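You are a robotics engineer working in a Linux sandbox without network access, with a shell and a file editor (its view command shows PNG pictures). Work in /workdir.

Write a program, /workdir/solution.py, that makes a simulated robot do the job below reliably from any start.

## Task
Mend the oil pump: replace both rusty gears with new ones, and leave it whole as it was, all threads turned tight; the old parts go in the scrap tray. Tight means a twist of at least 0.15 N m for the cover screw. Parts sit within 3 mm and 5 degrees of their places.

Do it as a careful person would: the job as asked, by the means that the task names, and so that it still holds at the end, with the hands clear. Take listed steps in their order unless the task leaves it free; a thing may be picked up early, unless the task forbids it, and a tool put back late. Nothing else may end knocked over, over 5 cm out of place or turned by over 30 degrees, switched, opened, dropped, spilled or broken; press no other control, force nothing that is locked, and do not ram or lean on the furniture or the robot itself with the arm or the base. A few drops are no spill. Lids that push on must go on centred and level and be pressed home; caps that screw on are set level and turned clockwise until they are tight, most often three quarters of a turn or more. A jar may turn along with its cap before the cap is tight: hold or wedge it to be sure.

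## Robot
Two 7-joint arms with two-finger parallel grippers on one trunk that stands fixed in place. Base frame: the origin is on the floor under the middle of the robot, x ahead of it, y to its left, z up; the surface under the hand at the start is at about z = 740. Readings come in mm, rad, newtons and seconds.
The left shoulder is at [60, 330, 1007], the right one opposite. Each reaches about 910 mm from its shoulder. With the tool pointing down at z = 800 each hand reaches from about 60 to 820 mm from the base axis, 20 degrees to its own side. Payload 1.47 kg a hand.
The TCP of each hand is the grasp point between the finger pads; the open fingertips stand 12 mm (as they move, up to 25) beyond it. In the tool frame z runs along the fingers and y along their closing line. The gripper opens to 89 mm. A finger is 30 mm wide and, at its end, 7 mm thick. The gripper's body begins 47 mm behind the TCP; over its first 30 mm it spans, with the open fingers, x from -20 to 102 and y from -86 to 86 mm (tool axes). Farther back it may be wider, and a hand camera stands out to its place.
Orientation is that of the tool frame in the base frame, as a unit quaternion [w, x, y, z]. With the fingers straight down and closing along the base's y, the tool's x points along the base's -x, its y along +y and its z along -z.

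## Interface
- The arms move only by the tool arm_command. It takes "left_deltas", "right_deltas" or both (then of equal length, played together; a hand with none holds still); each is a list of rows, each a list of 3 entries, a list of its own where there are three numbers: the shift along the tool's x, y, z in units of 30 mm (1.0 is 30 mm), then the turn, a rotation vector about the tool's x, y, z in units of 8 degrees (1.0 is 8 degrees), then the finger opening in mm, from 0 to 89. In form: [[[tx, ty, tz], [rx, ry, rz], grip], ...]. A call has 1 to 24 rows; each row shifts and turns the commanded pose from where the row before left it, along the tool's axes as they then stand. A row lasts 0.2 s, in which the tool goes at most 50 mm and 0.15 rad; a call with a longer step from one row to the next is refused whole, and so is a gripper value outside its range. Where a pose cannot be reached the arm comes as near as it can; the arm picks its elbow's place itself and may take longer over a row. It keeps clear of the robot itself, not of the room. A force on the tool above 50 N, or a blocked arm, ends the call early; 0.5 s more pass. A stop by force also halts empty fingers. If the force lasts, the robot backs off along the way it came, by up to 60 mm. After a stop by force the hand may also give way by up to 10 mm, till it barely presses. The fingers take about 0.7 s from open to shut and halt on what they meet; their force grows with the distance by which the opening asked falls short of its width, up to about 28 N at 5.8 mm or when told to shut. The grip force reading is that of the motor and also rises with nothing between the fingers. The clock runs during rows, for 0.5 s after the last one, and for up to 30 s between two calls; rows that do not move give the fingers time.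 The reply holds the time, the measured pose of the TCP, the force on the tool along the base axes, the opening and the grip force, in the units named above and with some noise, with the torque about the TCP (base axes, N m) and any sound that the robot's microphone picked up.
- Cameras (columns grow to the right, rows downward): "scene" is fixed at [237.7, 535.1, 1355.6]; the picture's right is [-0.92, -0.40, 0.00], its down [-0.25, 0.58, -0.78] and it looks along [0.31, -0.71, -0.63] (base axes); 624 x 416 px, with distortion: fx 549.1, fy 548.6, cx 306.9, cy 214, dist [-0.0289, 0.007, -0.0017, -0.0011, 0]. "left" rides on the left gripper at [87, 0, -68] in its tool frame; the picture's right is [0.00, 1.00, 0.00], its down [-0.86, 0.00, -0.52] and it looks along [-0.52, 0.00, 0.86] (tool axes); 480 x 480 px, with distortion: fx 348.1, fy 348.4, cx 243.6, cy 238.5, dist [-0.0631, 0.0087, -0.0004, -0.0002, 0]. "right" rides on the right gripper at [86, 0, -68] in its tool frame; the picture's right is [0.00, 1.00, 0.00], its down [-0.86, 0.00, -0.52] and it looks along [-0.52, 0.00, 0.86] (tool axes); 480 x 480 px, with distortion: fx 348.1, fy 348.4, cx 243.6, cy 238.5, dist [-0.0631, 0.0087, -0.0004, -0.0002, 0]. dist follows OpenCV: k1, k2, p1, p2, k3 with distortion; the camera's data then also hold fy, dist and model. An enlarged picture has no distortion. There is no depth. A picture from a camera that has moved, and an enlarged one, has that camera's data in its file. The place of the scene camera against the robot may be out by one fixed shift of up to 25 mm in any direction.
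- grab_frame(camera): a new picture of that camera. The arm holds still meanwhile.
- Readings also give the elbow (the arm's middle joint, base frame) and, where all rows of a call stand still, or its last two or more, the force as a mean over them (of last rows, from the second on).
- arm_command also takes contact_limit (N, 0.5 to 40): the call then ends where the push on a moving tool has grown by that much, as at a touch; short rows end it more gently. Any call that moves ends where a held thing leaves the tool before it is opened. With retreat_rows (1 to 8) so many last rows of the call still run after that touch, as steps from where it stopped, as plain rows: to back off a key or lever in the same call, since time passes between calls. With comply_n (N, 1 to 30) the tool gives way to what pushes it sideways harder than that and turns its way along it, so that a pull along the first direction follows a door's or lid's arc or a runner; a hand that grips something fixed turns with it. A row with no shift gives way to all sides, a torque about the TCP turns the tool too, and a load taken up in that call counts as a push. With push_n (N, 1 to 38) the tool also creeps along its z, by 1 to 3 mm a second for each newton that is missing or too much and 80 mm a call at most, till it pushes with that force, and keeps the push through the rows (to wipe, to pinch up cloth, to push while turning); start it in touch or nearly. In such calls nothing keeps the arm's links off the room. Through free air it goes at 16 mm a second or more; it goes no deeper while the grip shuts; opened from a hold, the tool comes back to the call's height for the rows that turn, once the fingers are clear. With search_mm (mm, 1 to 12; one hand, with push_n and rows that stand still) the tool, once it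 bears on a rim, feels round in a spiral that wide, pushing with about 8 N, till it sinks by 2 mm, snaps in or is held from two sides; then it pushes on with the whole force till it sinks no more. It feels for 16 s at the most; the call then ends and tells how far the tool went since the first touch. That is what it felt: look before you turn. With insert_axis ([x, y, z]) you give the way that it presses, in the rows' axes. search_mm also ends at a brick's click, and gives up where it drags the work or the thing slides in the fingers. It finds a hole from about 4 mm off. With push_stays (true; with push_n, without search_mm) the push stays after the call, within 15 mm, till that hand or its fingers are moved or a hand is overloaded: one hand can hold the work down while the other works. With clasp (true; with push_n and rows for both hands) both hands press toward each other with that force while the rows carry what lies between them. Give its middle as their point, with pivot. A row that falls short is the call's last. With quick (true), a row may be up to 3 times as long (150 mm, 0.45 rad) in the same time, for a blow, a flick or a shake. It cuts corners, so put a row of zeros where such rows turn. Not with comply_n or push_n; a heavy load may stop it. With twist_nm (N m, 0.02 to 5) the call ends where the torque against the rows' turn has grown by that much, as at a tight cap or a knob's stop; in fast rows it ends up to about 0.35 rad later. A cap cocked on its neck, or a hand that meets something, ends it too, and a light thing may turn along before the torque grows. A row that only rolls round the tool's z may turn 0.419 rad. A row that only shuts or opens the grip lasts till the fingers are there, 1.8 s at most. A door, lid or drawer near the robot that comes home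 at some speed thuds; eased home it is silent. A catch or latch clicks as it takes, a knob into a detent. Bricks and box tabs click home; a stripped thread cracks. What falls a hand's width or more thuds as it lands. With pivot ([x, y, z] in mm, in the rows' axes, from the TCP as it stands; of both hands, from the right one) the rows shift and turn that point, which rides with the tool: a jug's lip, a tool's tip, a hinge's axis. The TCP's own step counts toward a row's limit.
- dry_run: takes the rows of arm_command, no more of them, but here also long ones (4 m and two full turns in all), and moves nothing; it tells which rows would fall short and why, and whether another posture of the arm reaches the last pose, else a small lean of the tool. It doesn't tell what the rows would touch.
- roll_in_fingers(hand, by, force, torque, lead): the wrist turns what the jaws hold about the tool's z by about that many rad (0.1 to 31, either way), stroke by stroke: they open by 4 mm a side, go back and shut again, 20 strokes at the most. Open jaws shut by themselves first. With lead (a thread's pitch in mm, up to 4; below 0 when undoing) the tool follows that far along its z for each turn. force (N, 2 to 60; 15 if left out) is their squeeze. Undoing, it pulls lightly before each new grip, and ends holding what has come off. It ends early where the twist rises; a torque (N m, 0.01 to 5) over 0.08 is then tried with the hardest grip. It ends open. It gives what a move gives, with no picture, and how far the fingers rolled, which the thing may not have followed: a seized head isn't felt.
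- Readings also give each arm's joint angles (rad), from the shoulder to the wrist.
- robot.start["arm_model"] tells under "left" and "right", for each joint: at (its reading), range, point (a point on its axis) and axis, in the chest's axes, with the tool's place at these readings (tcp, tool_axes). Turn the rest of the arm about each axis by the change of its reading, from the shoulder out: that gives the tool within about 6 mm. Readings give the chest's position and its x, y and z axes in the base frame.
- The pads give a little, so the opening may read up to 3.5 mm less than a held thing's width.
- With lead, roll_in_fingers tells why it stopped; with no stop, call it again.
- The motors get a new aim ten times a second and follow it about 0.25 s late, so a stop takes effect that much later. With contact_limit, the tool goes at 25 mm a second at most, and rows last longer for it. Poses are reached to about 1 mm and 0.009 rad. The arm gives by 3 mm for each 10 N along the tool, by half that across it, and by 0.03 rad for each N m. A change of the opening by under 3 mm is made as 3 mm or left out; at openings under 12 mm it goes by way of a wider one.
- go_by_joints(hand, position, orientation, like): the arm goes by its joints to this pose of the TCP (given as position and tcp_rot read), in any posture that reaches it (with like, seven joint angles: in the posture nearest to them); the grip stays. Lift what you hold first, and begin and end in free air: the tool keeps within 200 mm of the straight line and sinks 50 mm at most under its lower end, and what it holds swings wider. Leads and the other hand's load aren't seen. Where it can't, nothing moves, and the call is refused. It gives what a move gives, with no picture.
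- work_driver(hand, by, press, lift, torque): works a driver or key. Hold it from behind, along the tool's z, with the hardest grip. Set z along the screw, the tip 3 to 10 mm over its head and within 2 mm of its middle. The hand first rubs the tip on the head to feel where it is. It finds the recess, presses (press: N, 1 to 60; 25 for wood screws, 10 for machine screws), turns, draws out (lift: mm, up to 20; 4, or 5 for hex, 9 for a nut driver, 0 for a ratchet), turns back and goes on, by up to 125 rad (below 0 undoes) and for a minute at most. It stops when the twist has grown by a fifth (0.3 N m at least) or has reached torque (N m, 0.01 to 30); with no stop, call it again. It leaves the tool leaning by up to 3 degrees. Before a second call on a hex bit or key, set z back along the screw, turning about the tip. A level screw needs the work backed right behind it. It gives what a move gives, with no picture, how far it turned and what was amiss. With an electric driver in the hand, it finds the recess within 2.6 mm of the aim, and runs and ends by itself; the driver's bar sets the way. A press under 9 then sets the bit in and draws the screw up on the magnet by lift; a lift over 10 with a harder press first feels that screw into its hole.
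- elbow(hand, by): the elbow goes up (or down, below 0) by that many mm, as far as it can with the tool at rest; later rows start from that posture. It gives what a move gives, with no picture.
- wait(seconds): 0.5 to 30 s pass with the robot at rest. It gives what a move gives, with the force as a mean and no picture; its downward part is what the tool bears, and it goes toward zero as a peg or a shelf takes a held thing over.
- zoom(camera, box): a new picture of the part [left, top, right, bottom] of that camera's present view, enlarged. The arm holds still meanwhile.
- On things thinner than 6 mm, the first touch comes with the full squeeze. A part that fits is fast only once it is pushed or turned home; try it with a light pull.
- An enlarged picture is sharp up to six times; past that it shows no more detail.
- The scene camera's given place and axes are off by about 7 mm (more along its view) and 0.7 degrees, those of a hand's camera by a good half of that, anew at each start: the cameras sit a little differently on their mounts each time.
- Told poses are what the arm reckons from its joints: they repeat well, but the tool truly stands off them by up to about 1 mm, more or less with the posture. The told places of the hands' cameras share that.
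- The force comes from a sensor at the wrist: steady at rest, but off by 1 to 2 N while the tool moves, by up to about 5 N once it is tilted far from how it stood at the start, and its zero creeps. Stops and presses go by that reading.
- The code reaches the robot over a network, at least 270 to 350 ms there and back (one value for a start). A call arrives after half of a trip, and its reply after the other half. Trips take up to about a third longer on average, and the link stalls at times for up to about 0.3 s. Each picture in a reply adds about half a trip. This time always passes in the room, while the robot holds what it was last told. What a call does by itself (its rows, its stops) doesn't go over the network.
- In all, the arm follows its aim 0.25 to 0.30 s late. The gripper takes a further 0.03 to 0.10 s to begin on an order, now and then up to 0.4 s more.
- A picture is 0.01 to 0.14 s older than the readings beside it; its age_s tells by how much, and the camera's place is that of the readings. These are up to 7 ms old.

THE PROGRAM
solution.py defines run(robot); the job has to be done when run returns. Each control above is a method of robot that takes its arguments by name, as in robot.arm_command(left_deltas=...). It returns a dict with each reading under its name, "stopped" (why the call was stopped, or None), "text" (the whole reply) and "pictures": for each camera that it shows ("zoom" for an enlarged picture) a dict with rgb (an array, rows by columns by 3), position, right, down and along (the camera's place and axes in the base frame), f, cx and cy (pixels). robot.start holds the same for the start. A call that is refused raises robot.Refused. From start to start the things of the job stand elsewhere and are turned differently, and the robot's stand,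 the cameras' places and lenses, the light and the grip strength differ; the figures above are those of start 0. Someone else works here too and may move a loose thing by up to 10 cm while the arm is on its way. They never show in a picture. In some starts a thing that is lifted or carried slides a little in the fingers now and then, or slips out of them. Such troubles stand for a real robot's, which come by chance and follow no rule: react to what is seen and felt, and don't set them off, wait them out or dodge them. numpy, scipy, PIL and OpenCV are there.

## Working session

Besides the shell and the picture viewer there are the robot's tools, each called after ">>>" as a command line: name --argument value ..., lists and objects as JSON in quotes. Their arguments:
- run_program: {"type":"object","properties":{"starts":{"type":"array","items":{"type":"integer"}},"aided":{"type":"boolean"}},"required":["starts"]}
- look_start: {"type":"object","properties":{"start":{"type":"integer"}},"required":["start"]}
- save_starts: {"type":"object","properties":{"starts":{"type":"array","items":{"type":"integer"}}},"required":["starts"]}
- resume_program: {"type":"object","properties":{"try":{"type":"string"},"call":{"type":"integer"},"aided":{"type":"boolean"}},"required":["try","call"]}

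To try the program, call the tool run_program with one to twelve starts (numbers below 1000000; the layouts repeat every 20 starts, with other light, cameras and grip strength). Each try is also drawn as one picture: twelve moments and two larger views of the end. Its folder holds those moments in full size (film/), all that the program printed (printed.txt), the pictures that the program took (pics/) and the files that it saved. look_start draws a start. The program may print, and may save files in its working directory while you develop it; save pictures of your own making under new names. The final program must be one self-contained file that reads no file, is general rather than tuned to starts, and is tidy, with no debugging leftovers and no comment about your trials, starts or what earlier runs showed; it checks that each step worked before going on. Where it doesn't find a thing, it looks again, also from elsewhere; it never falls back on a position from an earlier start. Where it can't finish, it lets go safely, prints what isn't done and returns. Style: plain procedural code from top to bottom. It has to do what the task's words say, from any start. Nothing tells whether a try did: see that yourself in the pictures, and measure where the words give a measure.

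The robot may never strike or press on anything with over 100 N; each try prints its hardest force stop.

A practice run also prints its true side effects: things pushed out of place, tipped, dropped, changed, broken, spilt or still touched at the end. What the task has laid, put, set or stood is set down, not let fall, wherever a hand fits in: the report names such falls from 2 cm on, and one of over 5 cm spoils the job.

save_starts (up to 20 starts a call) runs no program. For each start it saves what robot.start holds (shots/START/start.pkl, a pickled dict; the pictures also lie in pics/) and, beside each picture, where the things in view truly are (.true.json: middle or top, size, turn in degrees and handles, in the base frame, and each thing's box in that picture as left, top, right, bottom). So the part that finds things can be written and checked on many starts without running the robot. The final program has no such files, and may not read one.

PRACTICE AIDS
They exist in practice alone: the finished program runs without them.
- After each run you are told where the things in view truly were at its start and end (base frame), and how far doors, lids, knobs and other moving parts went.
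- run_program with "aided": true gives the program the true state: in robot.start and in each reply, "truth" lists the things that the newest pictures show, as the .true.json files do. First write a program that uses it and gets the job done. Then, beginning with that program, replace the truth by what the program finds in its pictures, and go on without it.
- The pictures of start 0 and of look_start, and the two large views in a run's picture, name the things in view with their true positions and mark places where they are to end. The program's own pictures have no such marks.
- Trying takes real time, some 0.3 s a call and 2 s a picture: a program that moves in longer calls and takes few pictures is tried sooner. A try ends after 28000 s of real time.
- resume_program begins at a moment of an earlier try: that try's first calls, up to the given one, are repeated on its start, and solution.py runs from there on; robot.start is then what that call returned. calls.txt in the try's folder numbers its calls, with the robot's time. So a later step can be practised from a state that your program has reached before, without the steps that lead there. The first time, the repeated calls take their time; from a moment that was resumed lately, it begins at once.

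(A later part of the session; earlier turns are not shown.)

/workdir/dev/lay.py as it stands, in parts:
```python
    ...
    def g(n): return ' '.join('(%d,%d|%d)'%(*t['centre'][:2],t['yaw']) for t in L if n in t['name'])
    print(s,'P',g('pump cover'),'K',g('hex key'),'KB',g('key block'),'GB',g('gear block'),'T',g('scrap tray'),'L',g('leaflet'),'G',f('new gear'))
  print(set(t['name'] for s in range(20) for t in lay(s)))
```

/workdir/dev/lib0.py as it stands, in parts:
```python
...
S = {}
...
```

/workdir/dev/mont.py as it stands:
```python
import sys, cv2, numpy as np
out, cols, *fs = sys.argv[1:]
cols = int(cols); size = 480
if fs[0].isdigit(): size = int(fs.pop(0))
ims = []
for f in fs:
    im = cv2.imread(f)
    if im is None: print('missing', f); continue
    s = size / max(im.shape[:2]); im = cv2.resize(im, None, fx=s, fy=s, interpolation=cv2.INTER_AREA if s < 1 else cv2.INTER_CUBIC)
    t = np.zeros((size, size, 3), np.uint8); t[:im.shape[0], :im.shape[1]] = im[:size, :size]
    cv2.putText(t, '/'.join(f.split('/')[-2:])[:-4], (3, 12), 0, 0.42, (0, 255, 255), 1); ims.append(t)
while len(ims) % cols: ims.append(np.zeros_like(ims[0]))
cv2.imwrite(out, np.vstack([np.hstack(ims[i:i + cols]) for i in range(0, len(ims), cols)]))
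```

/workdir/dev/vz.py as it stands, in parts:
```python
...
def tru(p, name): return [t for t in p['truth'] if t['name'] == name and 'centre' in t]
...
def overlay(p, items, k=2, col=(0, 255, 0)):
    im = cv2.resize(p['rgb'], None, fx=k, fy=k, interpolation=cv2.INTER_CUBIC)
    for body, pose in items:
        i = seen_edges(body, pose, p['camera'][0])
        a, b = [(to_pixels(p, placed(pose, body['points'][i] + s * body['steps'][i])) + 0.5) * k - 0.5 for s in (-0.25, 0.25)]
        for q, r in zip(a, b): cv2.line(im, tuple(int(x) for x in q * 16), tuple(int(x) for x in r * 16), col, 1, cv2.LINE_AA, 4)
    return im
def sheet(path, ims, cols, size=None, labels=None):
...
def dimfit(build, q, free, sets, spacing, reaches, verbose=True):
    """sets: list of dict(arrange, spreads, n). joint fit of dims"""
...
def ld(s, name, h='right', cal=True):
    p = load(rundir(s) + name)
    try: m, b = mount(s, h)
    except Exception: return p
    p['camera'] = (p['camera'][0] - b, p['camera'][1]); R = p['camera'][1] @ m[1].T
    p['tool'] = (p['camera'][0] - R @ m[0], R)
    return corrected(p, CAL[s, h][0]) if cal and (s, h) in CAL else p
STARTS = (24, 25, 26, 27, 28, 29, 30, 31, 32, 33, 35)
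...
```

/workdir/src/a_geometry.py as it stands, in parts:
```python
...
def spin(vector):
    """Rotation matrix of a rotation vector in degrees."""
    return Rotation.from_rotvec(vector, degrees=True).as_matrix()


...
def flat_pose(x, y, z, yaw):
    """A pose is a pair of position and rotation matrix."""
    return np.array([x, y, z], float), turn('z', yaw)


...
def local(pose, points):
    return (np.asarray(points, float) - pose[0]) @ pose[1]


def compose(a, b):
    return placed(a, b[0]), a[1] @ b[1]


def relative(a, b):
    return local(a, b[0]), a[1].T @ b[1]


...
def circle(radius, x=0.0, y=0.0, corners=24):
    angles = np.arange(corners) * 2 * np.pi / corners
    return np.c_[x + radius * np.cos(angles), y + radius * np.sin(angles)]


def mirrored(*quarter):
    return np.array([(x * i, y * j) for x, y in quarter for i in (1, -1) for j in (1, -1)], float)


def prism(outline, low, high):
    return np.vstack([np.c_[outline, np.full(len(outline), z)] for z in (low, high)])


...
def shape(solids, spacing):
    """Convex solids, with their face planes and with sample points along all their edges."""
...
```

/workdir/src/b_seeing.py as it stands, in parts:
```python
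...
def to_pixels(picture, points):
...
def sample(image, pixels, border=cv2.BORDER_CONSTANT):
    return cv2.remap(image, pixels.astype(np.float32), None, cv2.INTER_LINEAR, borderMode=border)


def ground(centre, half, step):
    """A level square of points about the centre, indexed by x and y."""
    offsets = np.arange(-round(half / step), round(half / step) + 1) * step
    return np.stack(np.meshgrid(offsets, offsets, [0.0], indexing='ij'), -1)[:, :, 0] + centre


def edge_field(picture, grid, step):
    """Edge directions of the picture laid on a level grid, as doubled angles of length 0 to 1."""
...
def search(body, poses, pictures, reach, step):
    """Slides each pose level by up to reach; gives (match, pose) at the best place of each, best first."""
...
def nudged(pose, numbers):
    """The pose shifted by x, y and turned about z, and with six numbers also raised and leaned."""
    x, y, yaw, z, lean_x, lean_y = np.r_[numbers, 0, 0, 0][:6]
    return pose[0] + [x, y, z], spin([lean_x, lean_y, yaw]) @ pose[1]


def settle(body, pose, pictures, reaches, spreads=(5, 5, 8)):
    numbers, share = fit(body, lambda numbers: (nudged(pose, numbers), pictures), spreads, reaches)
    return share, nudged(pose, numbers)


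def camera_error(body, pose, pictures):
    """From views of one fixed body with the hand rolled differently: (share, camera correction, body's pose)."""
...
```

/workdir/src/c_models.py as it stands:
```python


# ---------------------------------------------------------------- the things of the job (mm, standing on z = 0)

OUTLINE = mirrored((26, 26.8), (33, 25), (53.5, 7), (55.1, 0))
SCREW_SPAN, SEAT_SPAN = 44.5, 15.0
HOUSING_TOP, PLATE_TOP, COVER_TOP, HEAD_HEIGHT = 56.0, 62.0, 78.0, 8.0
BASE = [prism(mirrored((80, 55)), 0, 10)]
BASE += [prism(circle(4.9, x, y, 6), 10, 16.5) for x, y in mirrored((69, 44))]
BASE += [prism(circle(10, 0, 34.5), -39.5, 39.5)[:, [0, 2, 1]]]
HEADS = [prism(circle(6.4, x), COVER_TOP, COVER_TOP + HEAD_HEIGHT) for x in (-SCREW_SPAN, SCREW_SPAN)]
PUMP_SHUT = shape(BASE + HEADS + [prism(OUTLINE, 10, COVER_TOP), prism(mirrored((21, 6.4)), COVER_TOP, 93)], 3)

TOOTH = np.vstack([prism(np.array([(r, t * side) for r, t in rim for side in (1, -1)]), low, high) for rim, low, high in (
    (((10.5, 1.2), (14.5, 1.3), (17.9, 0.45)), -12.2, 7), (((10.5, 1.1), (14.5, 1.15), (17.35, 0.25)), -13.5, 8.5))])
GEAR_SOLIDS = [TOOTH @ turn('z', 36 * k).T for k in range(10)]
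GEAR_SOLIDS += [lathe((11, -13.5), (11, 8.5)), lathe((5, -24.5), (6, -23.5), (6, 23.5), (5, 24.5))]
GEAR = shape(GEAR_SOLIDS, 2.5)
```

```bash
cd /workdir && cat > /tmp/t5.py <<'E'
exec(open('dev/vz.py').read())
def build(q):
    r=q['r']; f=q['f']
    handle=np.vstack([prism(mirrored((r,f),(f,r)),-q['a'],q['a']),prism(mirrored((q['e'],q['e2'])),-q['L'],q['L'])])[:,[2,1,0]]+[0,0,76]
    return [handle,prism(circle(q['s'],corners=6),q['tip'],70)]
q=dict(r=8,f=3.1,a=26.8,e=3.3,e2=3.3,L=32,s=3.46,tip=0)
B=shape(build(q),2)
sets=[];ims=[]
for s in STARTS:
    h='left' if tru(ld(s,'s0right'),'pump cover')[0]['centre'][1]>0 else 'right'
    pics=[ld(s,n,h) for n in ('k0z','k1')]
    t=tru(pics[0],'hex key')[0]
    res=search(B,[flat_pose(*t['centre'][:2],746,y) for y in np.arange(0,180,6.)],pics,25,1)
    sh,pose=settle(B,res[0][1],pics,[2.5,1.5,1,.6,.4],(3,3,5,2,.3,.3))
    tcp=ld(s,'K_az',h)['tool']
    print(s,h,'key %.2f %.2f'%(res[0][0],sh),np.round(pose[0]-t['centre']*np.array([1,1,0]),1),'expected tip in hand',np.round(local(tcp,pose[0]),1), tru(ld(s,'K_bz',h),'hex key')[0]['tilt'])
    sets.append(dict(arrange=lambda n,pose=pose,pics=pics:(nudged(pose,n),pics),spreads=(3,3,5,2,.3,.3),n=np.zeros(6)))
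    for n in 'bcd':
        ps=[ld(s,'K_'+n+z,h) for z in (('','z') if n!='d' else ('',))]
        tcp=ps[0]['tool']; g0=(np.array([0,0,69.]),np.diag([-1.,1,-1]))
        ar=lambda v,tcp=tcp,ps=ps:(compose(tcp,(g0[0]+v[:3]+ (spin(v[3:])-np.eye(3))@[0,0,76],spin(v[3:])@g0[1])),ps)
        v,sh=fit(B,ar,(3,1,5,.7,2,.7),[5,3,2,1,.6,.4])
        print('    ',n,'%.2f'%sh,np.round(v,2),'tip',np.round(relative(tcp,ar(v)[0])[0],1))
        if n=='b': sets.append(dict(arrange=ar,spreads=(3,1,5,.7,.3,.7),n=v*[1,1,1,1,1,1]))
        if n=='b' and len(ims)<6 and s>28: ims+=[overlay(ps[s%2],[(B,ar(v)[0])])]
sheet('v/a.png',ims,3,640)
q=dimfit(build,q,['f','a','e','e2','L','s'],sets,2,[.8,.6,.4,.4,.3])
print(np.round([S['n'][4] for S in sets[1::2]],2))
E
python3 /tmp/t5.py
```

```text
24 left key 0.51 0.70 [ -0.    0.2 746.2] expected tip in hand [ 0.8  0.7 68.5] 1
     b 0.60 [ 1.89 -0.4  -0.67 -0.92 -1.05  0.12] tip [ 0.5  0.8 68.3]
     c 0.64 [ 1.09 -0.41 -0.61 -0.82 -0.32  0.07] tip [ 0.7  0.7 68.4]
     d 0.58 [ 1.91 -0.43 -0.68 -0.73 -1.04  0.1 ] tip [ 0.5  0.5 68.3]
25 right key 0.68 0.74 [  0.    0.1 745.3] expected tip in hand [-0.   0.  69.2] 0
     b 0.57 [ 1.39 -0.04 -0.57 -0.08 -1.23 -0.24] tip [-0.2  0.1 68.4]
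     c 0.63 [ 1.02 -0.05 -0.27 -0.09 -1.13 -0.1 ] tip [-0.5  0.1 68.7]
     d 0.56 [ 1.37 -0.07 -0.59  0.01 -1.23 -0.3 ] tip [-0.3 -0.1 68.4]
26 right key 0.73 0.83 [  0.9   2.1 746.6] expected tip in hand [-2.4 -1.1 68.7] 1
     b 0.63 [-0.66  0.28 -0.22  1.11 -1.41  0.52] tip [-2.5 -1.2 68.7]
     c 0.64 [-0.69  0.31 -0.24  0.95 -1.44  0.54] tip [-2.6 -1.  68.7]
     d 0.62 [-0.65  0.26 -0.22  1.01 -1.38  0.47] tip [-2.5 -1.1 68.7]
27 right key 0.68 0.87 [  0.3  -0.6 745.4] expected tip in hand [ 1.   0.5 70.2] 1
     b 0.71 [ 1.54 -0.6   1.2  -0.66 -0.84 -0.07] tip [ 0.4  0.3 70.2]
     c 0.73 [ 1.61 -0.62  1.2  -0.54 -0.86 -0.05] tip [ 0.5  0.1 70.2]
     d 0.69 [ 1.58 -0.6   1.2  -0.44 -0.86 -0.03] tip [ 0.4 -0.  70.2]
28 right key 0.72 0.85 [  0.6  -0.  745.8] expected tip in hand [ 0.7  0.5 70.1] 0
     b 0.69 [ 1.79  0.29  0.74 -0.24 -1.1   0.09] tip [ 0.3  0.6 69.7]
     c 0.71 [ 1.62  0.34  0.86 -0.32 -1.08  0.23] tip [ 0.2  0.8 69.8]
     d 0.68 [ 1.8   0.28  0.73 -0.21 -1.02  0.17] tip [ 0.5  0.6 69.7]
29 left key 0.45 0.62 [ -1.8  -1.9 746.1] expected tip in hand [-2.  -0.9 69.6] 1
     b 0.63 [-0.65 -0.18  0.51  0.59 -1.49  0.25] tip [-2.6 -1.  69.5]
     c 0.60 [-0.73 -0.19  0.55  0.61 -1.5   0.13] tip [-2.7 -1.  69.5]
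     d 0.58 [-1.72 -0.2   0.6   0.52 -0.69  0.18] tip [-2.6 -0.9 69.6]
30 right key 0.64 0.82 [ -0.6   0.3 745.4] expected tip in hand [ 0.4  1.2 69.7] 1
     b 0.64 [ 1.06 -0.02  0.25 -0.84 -0.88  0.4 ] tip [-0.1  1.1 69.2]
     c 0.66 [ 0.71  0.11  3.36 -0.11 -0.96  0.57] tip [-0.6  0.2 72.3]
     d 0.63 [ 0.82  0.07  3.19 -0.03 -0.94  0.31] tip [-0.4  0.1 72.2]
31 left key 0.52 0.67 [ -1.3  -0.8 745.7] expected tip in hand [-1.2 -1.4 69.5] 1
     b 0.61 [-0.3   0.06  0.08  0.88 -0.52  0.25] tip [-1.  -1.1 69.1]
     c 0.63 [-0.38  0.06  0.12  0.85 -0.42  0.16] tip [-0.9 -1.1 69.1]
     d 0.56 [-0.55  0.03  0.21  0.79 -0.48  0.11] tip [-1.2 -1.  69.2]
32 left key 0.42 0.66 [ -0.2  -1.3 745.5] expected tip in hand [-0.4 -0.5 69.6] 0
     b 0.58 [ 0.93 -0.29 -0.13  0.16 -0.92  0.32] tip [-0.3 -0.5 68.9]
     c 0.59 [ 1.04 -0.29 -0.23  0.15 -0.92  0.42] tip [-0.2 -0.5 68.8]
     d 0.57 [-0.05 -0.31  0.03  0.16 -0.12  0.31] tip [-0.2 -0.5 69. ]
33 right key 0.72 0.87 [ -0.4   0.1 745.5] expected tip in hand [ 1.   0.5 69.4] 1
     b 0.68 [ 1.61 -0.43  0.16 -0.84 -0.94  0.62] tip [ 0.4  0.7 69.1]
     c 0.61 [ 1.29 -0.37  0.32 -0.83 -1.03  0.62] tip [-0.1  0.7 69.3]
     d 0.66 [ 1.56 -0.45  0.19 -0.53 -0.93  0.48] tip [ 0.3  0.2 69.2]
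35 left key 0.47 0.73 [ -1.1  -0.6 746.4] expected tip in hand [-0.6 -1.1 68.8] 1
     b 0.60 [-0.15 -0.4  -0.17  0.52 -0.38 -0.39] tip [-0.7 -1.1 68.8]
     c 0.65 [-0.38 -0.43 -0.1   0.49 -0.3  -0.39] tip [-0.8 -1.1 68.9]
     d 0.60 [-0.38 -0.43 -0.07  0.46 -0.36 -0.32] tip [-0.8 -1.  68.9]
0.8 share 0.708 {'f': 3.06, 'a': 26.92, 'e': 3.29, 'e2': 3.16, 'L': 32.09, 's': 3.39}
0.6 share 0.715 {'f': 3.05, 'a': 26.98, 'e': 3.24, 'e2': 3.07, 'L': 32.12, 's': 3.38}
0.4 share 0.710 {'f': 3.05, 'a': 27.02, 'e': 3.19, 'e2': 3.02, 'L': 32.12, 's': 3.38}
0.4 share 0.712 {'f': 3.05, 'a': 27.05, 'e': 3.13, 'e2': 3.0, 'L': 32.13, 's': 3.38}
0.3 share 0.710 {'f': 3.05, 'a': 27.07, 'e': 3.08, 'e2': 2.99, 'L': 32.12, 's': 3.38}
[-0.97 -1.2  -1.33 -0.8  -1.03 -1.46 -0.83 -0.3  -0.83 -0.87 -0.17]
```

View /workdir/v/a.png

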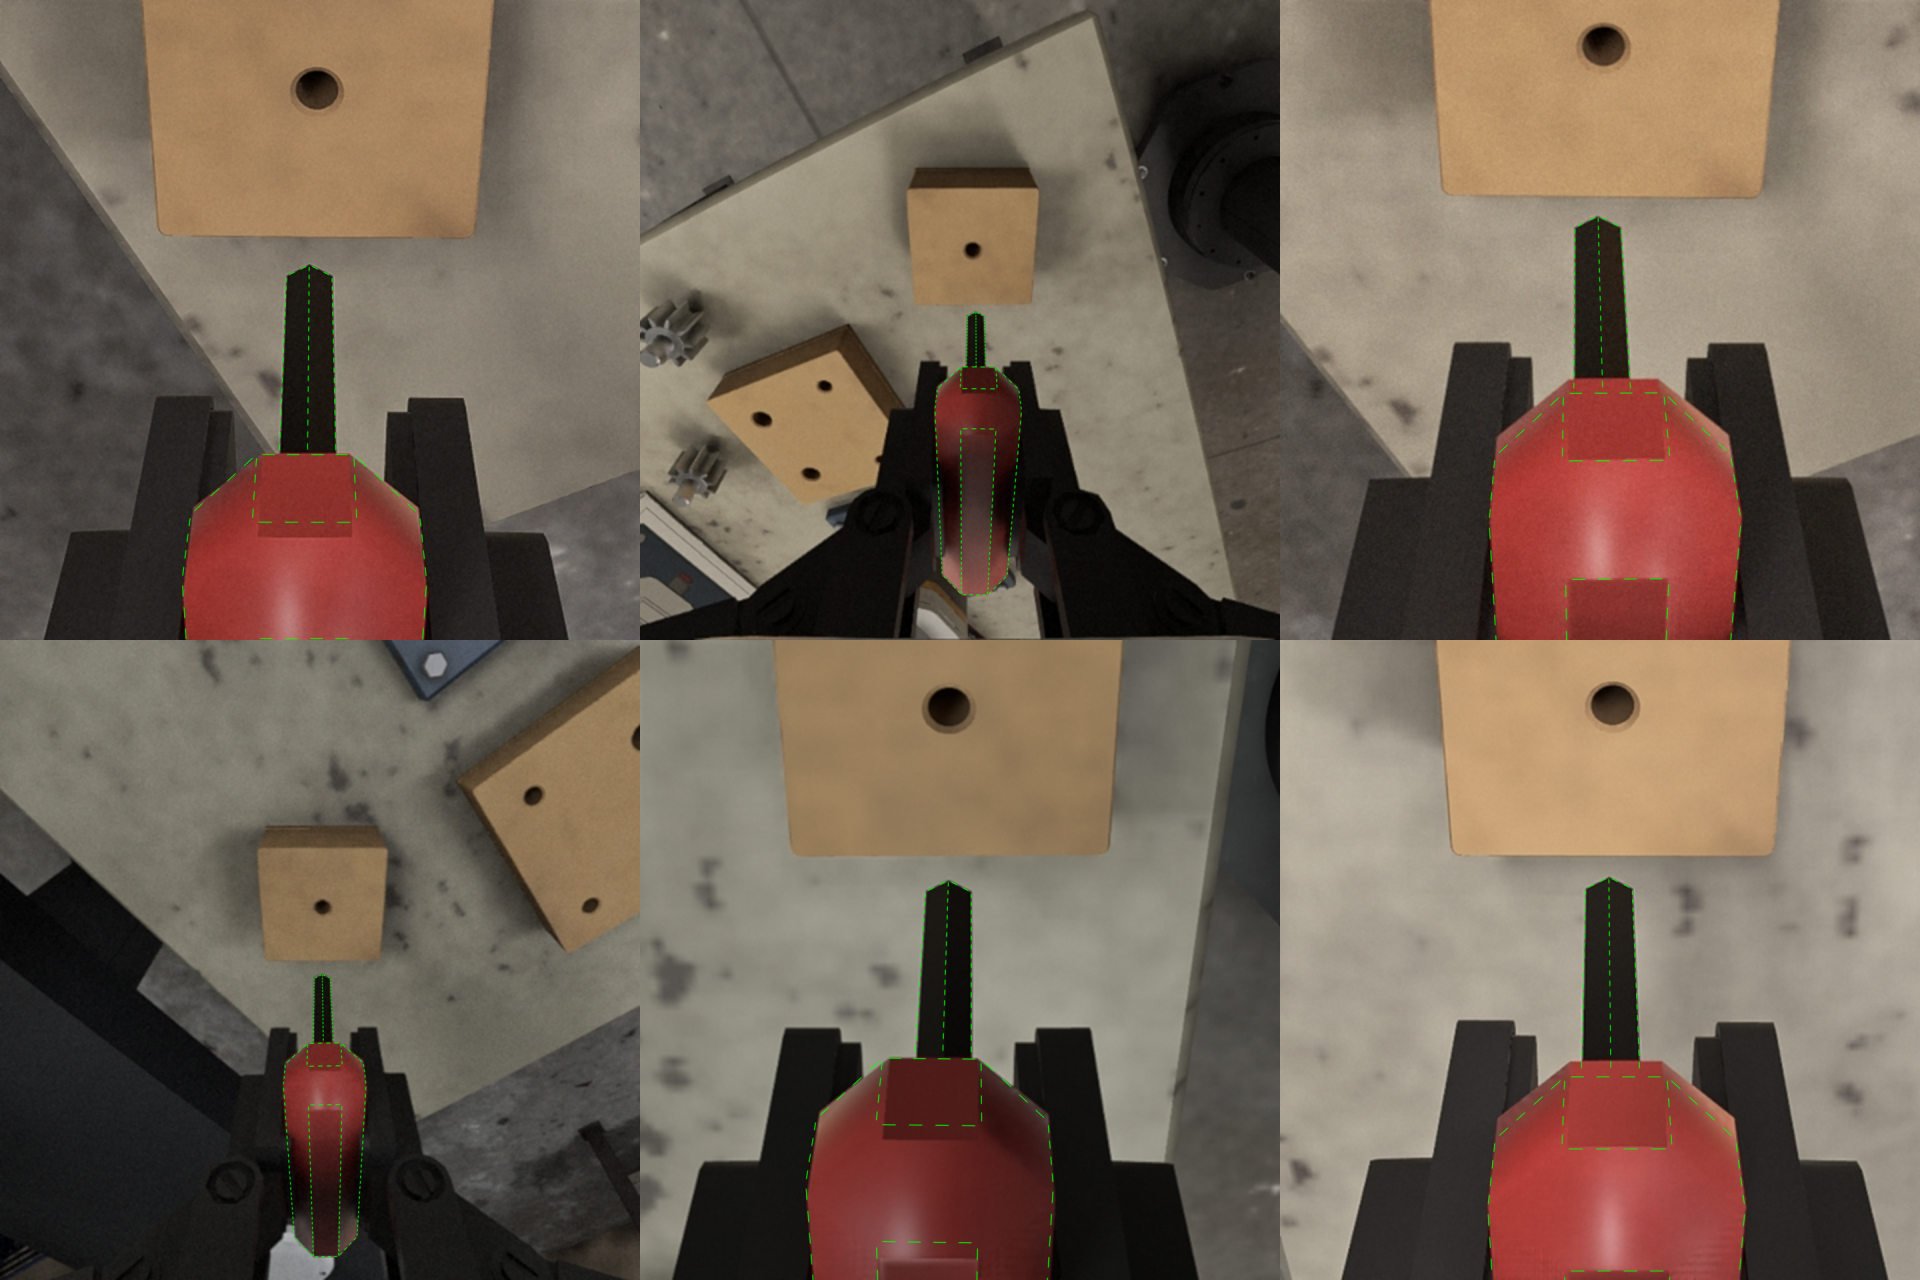

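```bash
cd /workdir && sed -i "s/mirrored((r,f),(f,r))/mirrored((r,f),(q['g'],r))/; s/q=dict(r=8,f=3.1,a=26.8,e=3.3,e2=3.3/q=dict(r=8,f=3.1,g=3.6,a=27,e=3.95,e2=3.1/; s/\['f','a','e','e2','L','s'\]/['f','g','a','e','e2','L','s']/; s/for n in 'bcd'/for n in 'bc'/" /tmp/t5.py && python3 /tmp/t5.py
```

```text
24 left key 0.53 0.72 [ -0.1   0.1 745.4] expected tip in hand [ 0.6  0.6 69.3] 1
     b 0.67 [ 1.21 -0.39 -0.27 -0.92 -0.64  0.1 ] tip [ 0.4  0.8 68.7]
     c 0.71 [ 1.32 -0.4  -0.29 -0.82 -0.64  0.08] tip [ 0.5  0.7 68.7]
25 right key 0.69 0.75 [ -0.   -0.2 744.8] expected tip in hand [ 0.2 -0.  69.7] 0
     b 0.65 [ 0.73 -0.04 -0.25 -0.08 -0.79 -0.15] tip [-0.3  0.1 68.7]
     c 0.70 [ 0.34 -0.05  0.02 -0.09 -0.67 -0.04] tip [-0.6  0.1 69. ]
26 right key 0.75 0.86 [  0.9   2.2 746. ] expected tip in hand [-2.5 -1.1 69.3] 1
     b 0.69 [-1.32  0.29  0.04  1.12 -0.95  0.44] tip [-2.6 -1.2 69. ]
     c 0.71 [-1.35  0.31  0.04  0.96 -0.97  0.5 ] tip [-2.6 -1.  69. ]
27 right key 0.69 0.90 [  0.3  -0.4 744.7] expected tip in hand [ 0.8  0.4 70.9] 1
     b 0.79 [ 0.88 -0.59  1.57 -0.65 -0.35 -0.08] tip [ 0.4  0.3 70.6]
     c 0.81 [ 0.95 -0.61  1.55 -0.54 -0.36 -0.04] tip [ 0.5  0.1 70.5]
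28 right key 0.73 0.88 [  0.7  -0.3 745.3] expected tip in hand [ 1.   0.6 70.7] 0
     b 0.76 [ 1.15  0.29  1.06 -0.24 -0.66  0.14] tip [ 0.3  0.6 70.1]
     c 0.77 [ 0.92  0.33  1.33 -0.32 -0.73  0.28] tip [-0.1  0.8 70.3]
29 left key 0.45 0.63 [ -1.7  -1.8 745.5] expected tip in hand [-1.9 -0.8 70.1] 1
     b 0.69 [-1.34 -0.19  0.84  0.58 -1.06  0.25] tip [-2.7 -1.  69.8]
     c 0.67 [-1.41 -0.2   0.84  0.61 -1.02  0.11] tip [-2.8 -1.  69.8]
30 right key 0.63 0.84 [ -0.5   0.3 744.6] expected tip in hand [ 0.3  1.2 70.5] 1
     b 0.71 [ 0.41 -0.01  0.66 -0.84 -0.5   0.42] tip [-0.3  1.1 69.7]
     c 0.72 [ 0.11  0.12  3.71 -0.11 -0.55  0.56] tip [-0.6  0.3 72.7]
31 left key 0.53 0.69 [ -1.3  -0.7 745. ] expected tip in hand [-1.1 -1.3 70.1] 1
     b 0.67 [-0.05  0.06  0.39  0.89 -0.86  0.25] tip [-1.2 -1.1 69.4]
     c 0.69 [-0.1   0.05  0.35  0.85 -0.82  0.2 ] tip [-1.2 -1.1 69.3]
32 left key 0.41 0.66 [  0.1  -1.1 745.1] expected tip in hand [-0.1 -0.5 70. ] 0
     b 0.65 [ 0.21 -0.31  0.21  0.15 -0.47  0.33] tip [-0.4 -0.5 69.2]
     c 0.66 [ 0.36 -0.28  0.06  0.16 -0.51  0.4 ] tip [-0.3 -0.5 69.1]
33 right key 0.72 0.88 [ -0.4   0.2 744.8] expected tip in hand [ 0.9  0.4 70.1] 1
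     b 0.74 [ 0.99 -0.44  0.43 -0.85 -0.52  0.66] tip [ 0.3  0.7 69.4]
     c 0.64 [ 0.64 -0.4   0.62 -0.84 -0.57  0.65] tip [-0.1  0.7 69.6]
35 left key 0.48 0.75 [ -1.   -0.8 745.5] expected tip in hand [-0.9 -1.1 69.6] 1
     b 0.67 [ 0.06 -0.4   0.21  0.53 -0.76 -0.38] tip [-1.  -1.1 69.2]
     c 0.70 [-0.11 -0.43  0.15  0.49 -0.64 -0.41] tip [-1.  -1.1 69.1]
0.8 share 0.747 {'f': 3.07, 'g': 3.47, 'a': 27.18, 'e': 4.01, 'e2': 3.04, 'L': 31.94, 's': 3.4}
0.6 share 0.749 {'f': 3.06, 'g': 3.46, 'a': 27.24, 'e': 4.02, 'e2': 3.02, 'L': 31.91, 's': 3.39}
0.4 share 0.744 {'f': 3.06, 'g': 3.48, 'a': 27.24, 'e': 4.03, 'e2': 3.01, 'L': 31.89, 's': 3.38}
0.4 share 0.744 {'f': 3.06, 'g': 3.48, 'a': 27.24, 'e': 4.03, 'e2': 3.01, 'L': 31.88, 's': 3.38}
0.3 share 0.744 {'f': 3.06, 'g': 3.48, 'a': 27.23, 'e': 4.03, 'e2': 3.0, 'L': 31.87, 's': 3.39}
[-0.68 -0.81 -0.96 -0.4  -0.69 -1.1  -0.52 -0.9  -0.48 -0.53 -0.78]
```

```bash
cd /workdir && cat >> src/c_models.py <<'E'

KEY_LENGTH = 84.0
KEY_HANDLE = np.vstack([prism(mirrored((8, 3.05), (3.5, 8)), -27.2, 27.2), prism(mirrored((4, 3)), -31.9, 31.9)])
KEY = shape([KEY_HANDLE[:, ::-1] + [0, 0, 76.3], prism(circle(3.4, corners=6), 0, 70)], 2)
KEY_BLOCK = shape([prism(mirrored((30, 30)), 0, 40)], 3)
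GEAR_BLOCK = shape([prism(mirrored((55, 50)), 0, 30)], 4)
TRAY = shape([prism(mirrored((60, 55)), 0, 4)] + [prism(mirrored(half) + side * np.array(centre), 0, 30) for side in (1, -1)
             for half, centre in (((2, 55), (58, 0)), ((60, 2), (0, 53)))], 4)
E
cat > /tmp/t7.py <<'E'
exec(open('dev/vz.py').read())
rows={}
for s in STARTS:
    for n,h in (('s1left','left'),('s2left','left'),('s1right','right'),('s2right','right')):
        p=ld(s,n,h,False); P=np.array(tru(ld(s,'s0right'),'pump cover')[0]['centre']); P[2]=740
        px=to_pixels(p,ground(P+[-60,-80,0],170,4)); ok=sample(p['open'],px)>.9
        white=np.median(sample(p['image'],px)[ok],axis=0)
        def col(X):
            q=to_pixels(p,np.array([[X]],float))
            if not(5<q[0,0,0]<475 and 5<q[0,0,1]<290): return None
            return sample(cv2.GaussianBlur(p['image'],(0,0),1),q)[0,0]/white
        for nm,z,off in (('hex key',829,0),('key block',780,22),('gear block',770,0),('scrap tray',744,0),('pump cover',750,50),('pump cover',833,0)):
            for t in tru(p,nm):
                c=col([t['centre'][0]-off,t['centre'][1]+(30 if off==50 else 0),z])
                if c is not None: rows.setdefault((nm,z),[]).append(np.r_[np.log(c[0]/c[1]),np.log(c[1]/c[2]),np.log(c.mean())])
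        rows.setdefault('white',[]).append(np.r_[np.log(white[0]/white[1]),np.log(white[1]/white[2]),white.mean()])
for k,v in rows.items(): print(k,len(v),np.round(np.percentile(v,[0,10,50,90,100],axis=0).T,2).tolist())
ims=[]
for s in (25,26,31,35):
    P=np.array(tru(ld(s,'s0right'),'pump cover')[0]['centre']); P[2]=755
    G=ground(P+[-40,-60,0],340,1.5)
    for n,h in (('s1left','left'),('s1right','right'),('s2right','right')):
        ims.append(sample(ld(s,n,h,False)['rgb'],to_pixels(ld(s,n,h,False),G)))
    F=[np.linalg.norm(edge_field(ld(s,n,h,False),G,1.5),axis=2) for n,h in (('s1left','left'),('s2left','left'),('s1right','right'),('s2right','right'))]
    ims.append(np.max(F,0))
sheet('v/a.png',ims,4,454)
E
python3 /tmp/t7.py
```

```text
('scrap tray', 744) 23 [[0.37, 0.39, 0.48, 0.55, 0.61], [-0.13, -0.11, -0.08, -0.06, -0.05], [-0.39, -0.31, -0.24, -0.11, -0.02]]
('pump cover', 750) 44 [[-0.18, -0.18, -0.14, -0.08, 0.01], [-0.31, -0.29, -0.25, -0.19, 0.02], [-1.66, -0.78, -0.59, -0.27, -0.15]]
('pump cover', 833) 44 [[-0.09, -0.07, -0.05, -0.04, -0.03], [-0.23, -0.18, -0.13, -0.07, -0.05], [-0.36, 0.16, 0.41, 0.56, 0.62]]
white 44 [[0.01, 0.02, 0.06, 0.09, 0.12], [0.03, 0.06, 0.13, 0.2, 0.27], [0.64, 0.71, 0.84, 0.97, 1.07]]
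('hex key', 829) 14 [[0.53, 0.64, 0.72, 0.83, 0.88], [-0.2, -0.14, -0.11, -0.06, -0.06], [-0.54, -0.48, -0.25, -0.13, -0.0]]
('key block', 780) 15 [[0.15, 0.15, 0.18, 0.19, 0.2], [0.1, 0.15, 0.18, 0.2, 0.2], [-0.41, -0.34, -0.24, -0.13, -0.12]]
('gear block', 770) 22 [[0.1, 0.1, 0.14, 0.15, 0.16], [0.08, 0.1, 0.14, 0.18, 0.19], [-0.01, -0.0, 0.04, 0.1, 0.16]]
```

View /workdir/v/a.png

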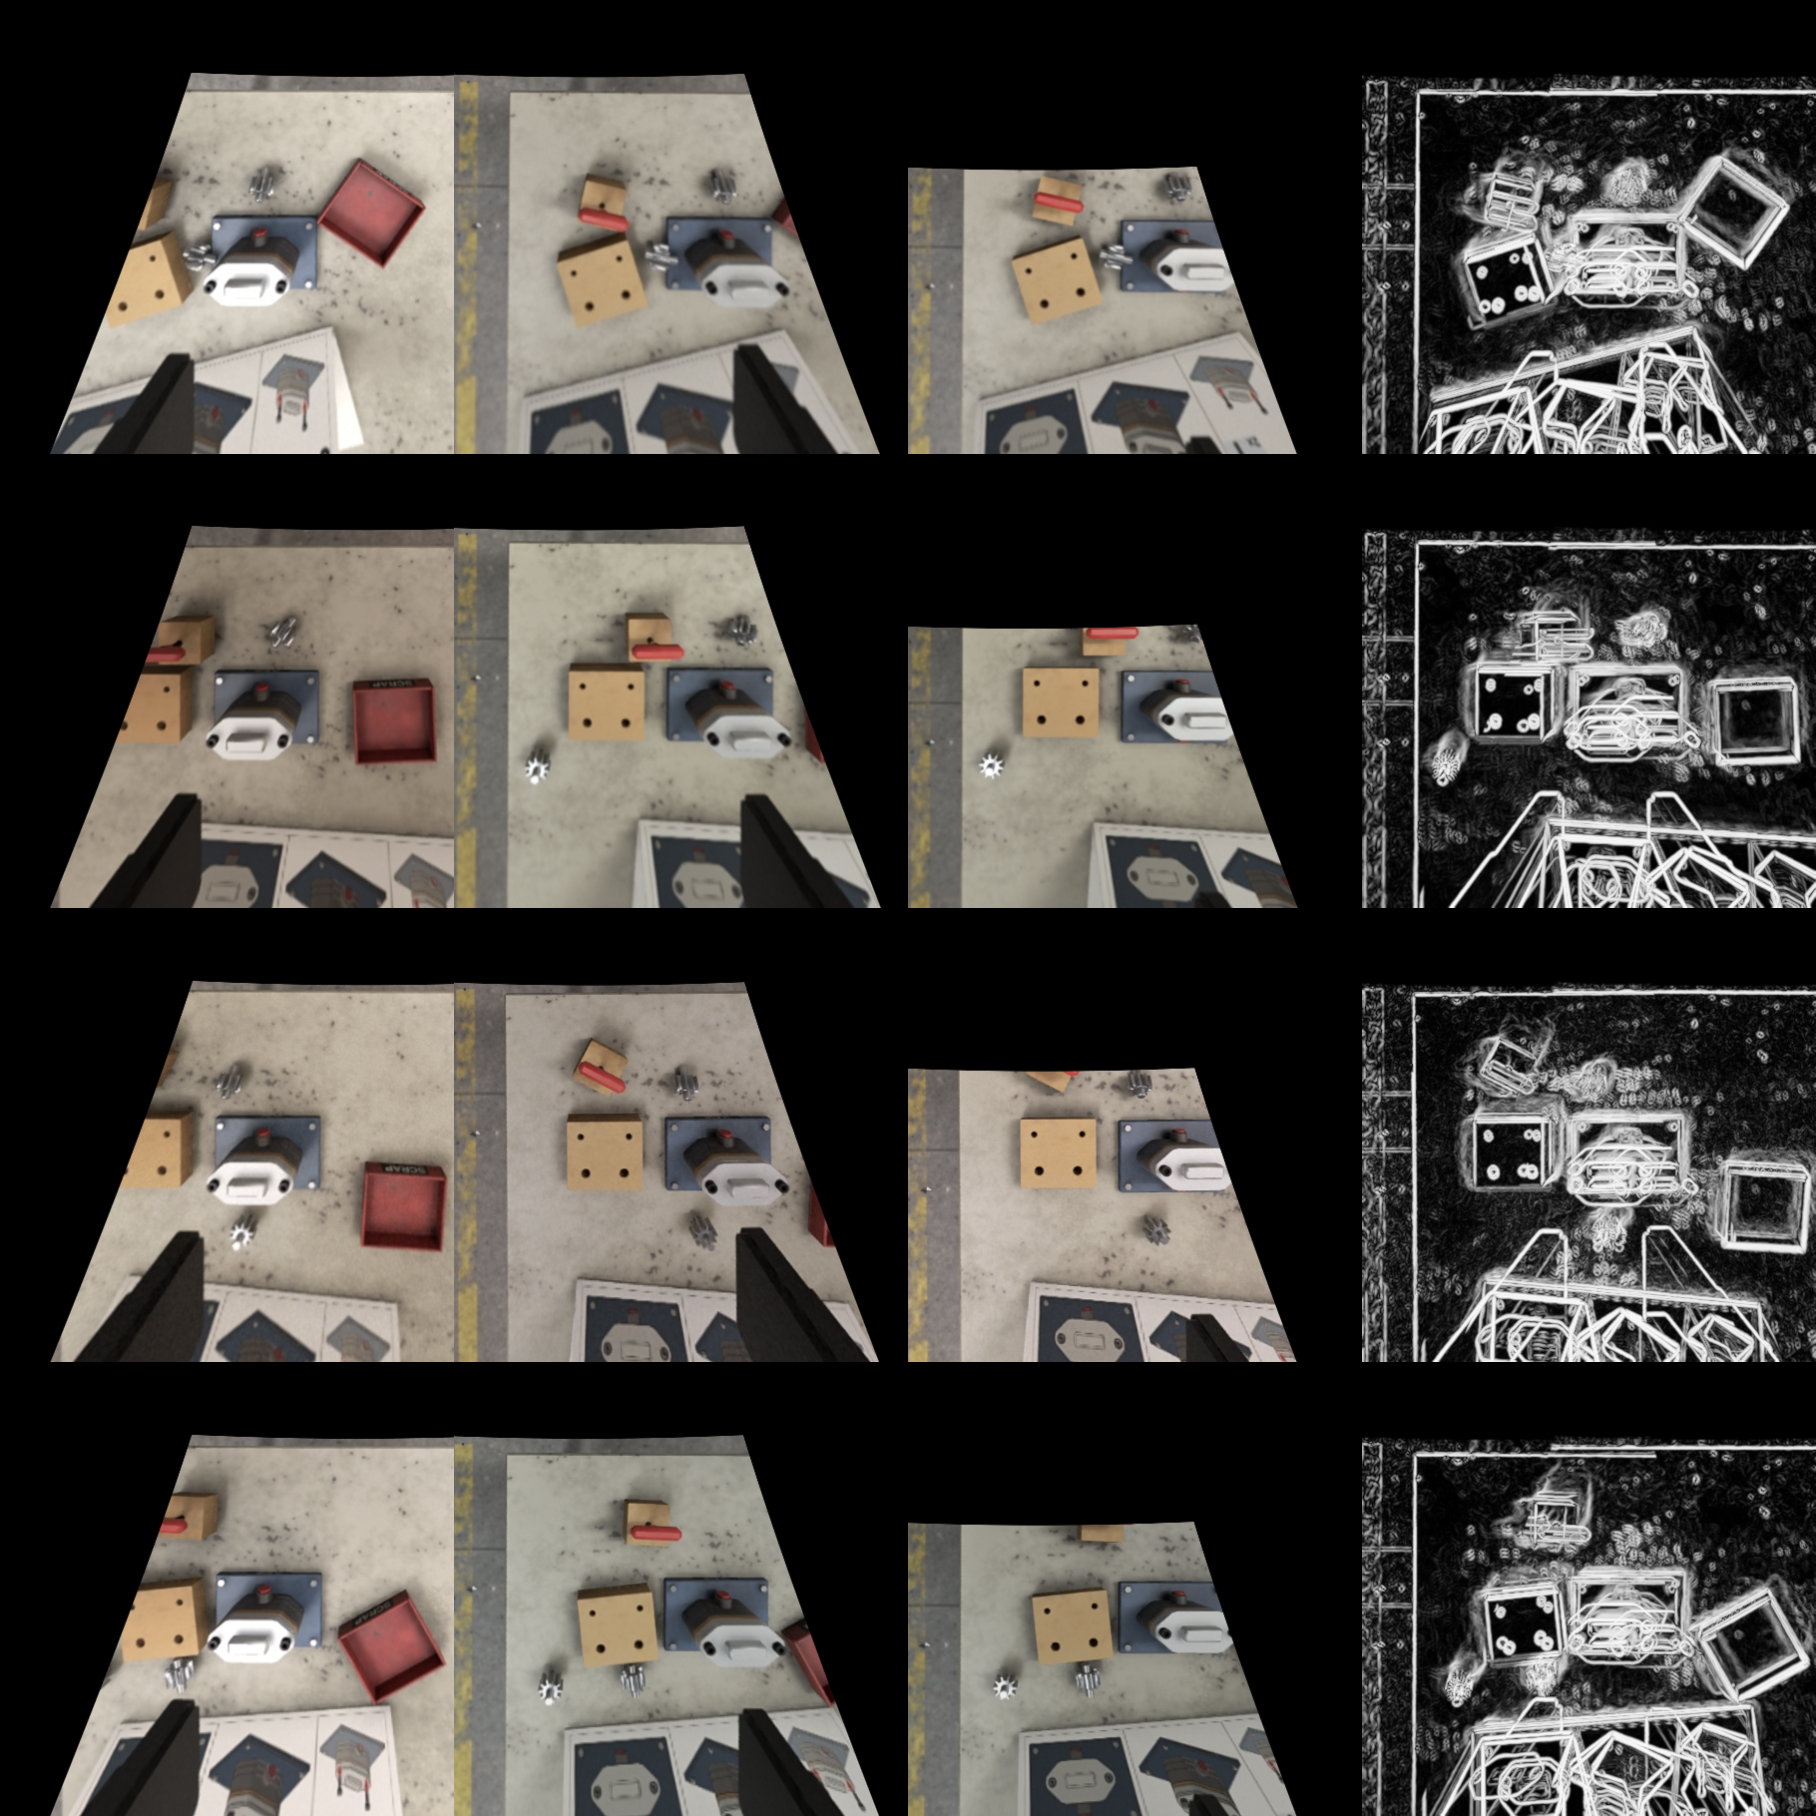

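```bash
cd /workdir
R=runs/012_start0; python3 dev/mont.py v/a.png 4 450 $R/c1.png $R/c1z.png $R/c3.png $R/c3z.png $R/w0z.png $R/w1.png $R/w1z.png $R/w2z.png $R/h-90z.png $R/h0z.png runs/013_start0/g3z.png runs/015_start28/G0_cz.png; cat dev/e11.py
```

```text
def weigh(h, tag):
    r = call('wait', seconds=0.5); st(tag, h)
def run(robot):
    init(robot); t0 = time.time(); h = 'right'
    S['watch'] = ('cover screw', 'pump cover', 'wear plate', 'rusty gear')
    C = np.array([500., -70])
    for yaw in (0, -90, -180):
        goto(h, look_pose([500, -70, 810], 220, down(yaw)), yaw, g=89); hshot(h, 'p%d' % yaw, [500, -70, 800], 120)
    goto(h, [500, -70, 880], -90, g=70); hshot(h, 'c0')
    goto(h, [500, -70, 826], -90, contact_limit=4); grip(0, h); st('cover', h)
    goto(h, [500, -70, 875], -90, step=5) if 0 else goto(h, [500, -70, 875], -90, contact_limit=10); weigh(h, 'up'); hshot(h, 'c1', [500, -70, 860], 120)
    goto(h, [370, 20, 875], -90); goto(h, [370, 20, 790], -90); hshot(h, 'c2')
    goto(h, [370, 20, 758], -90, contact_limit=5); st('down', h); grip(70, h); goto(h, [370, 20, 860], -90); hshot(h, 'c3', [370, 20, 756], 120)
    goto(h, look_pose([500, -70, 800], 200, down(0)), 0); hshot(h, 'w0', [500, -70, 800], 120)
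    goto(h, [500, -70, 880], -90); goto(h, [500, -70, 819.5], -90, contact_limit=4); grip(0, h); st('plate', h)
    goto(h, [500, -70, 860], -90, contact_limit=10); weigh(h, 'up'); hshot(h, 'w1', [500, -70, 835], 120)
    goto(h, [370, 150, 860], -90); goto(h, [370, 150, 780], -90)
    goto(h, [370, 150, 758], -90, contact_limit=4); st('down', h); grip(70, h); goto(h, [370, 150, 860], -90); hshot(h, 'w2', [370, 150, 746], 120)
    for yaw in (0, -90):
        goto(h, look_pose([500, -70, 796], 190, down(yaw)), yaw, g=40); r = hshot(h, 'h%d' % yaw, [500, -70, 796], 80)
    print([t for t in r['truth'] if 'gear' in t['name']])
    print('real', time.time() - t0)
```

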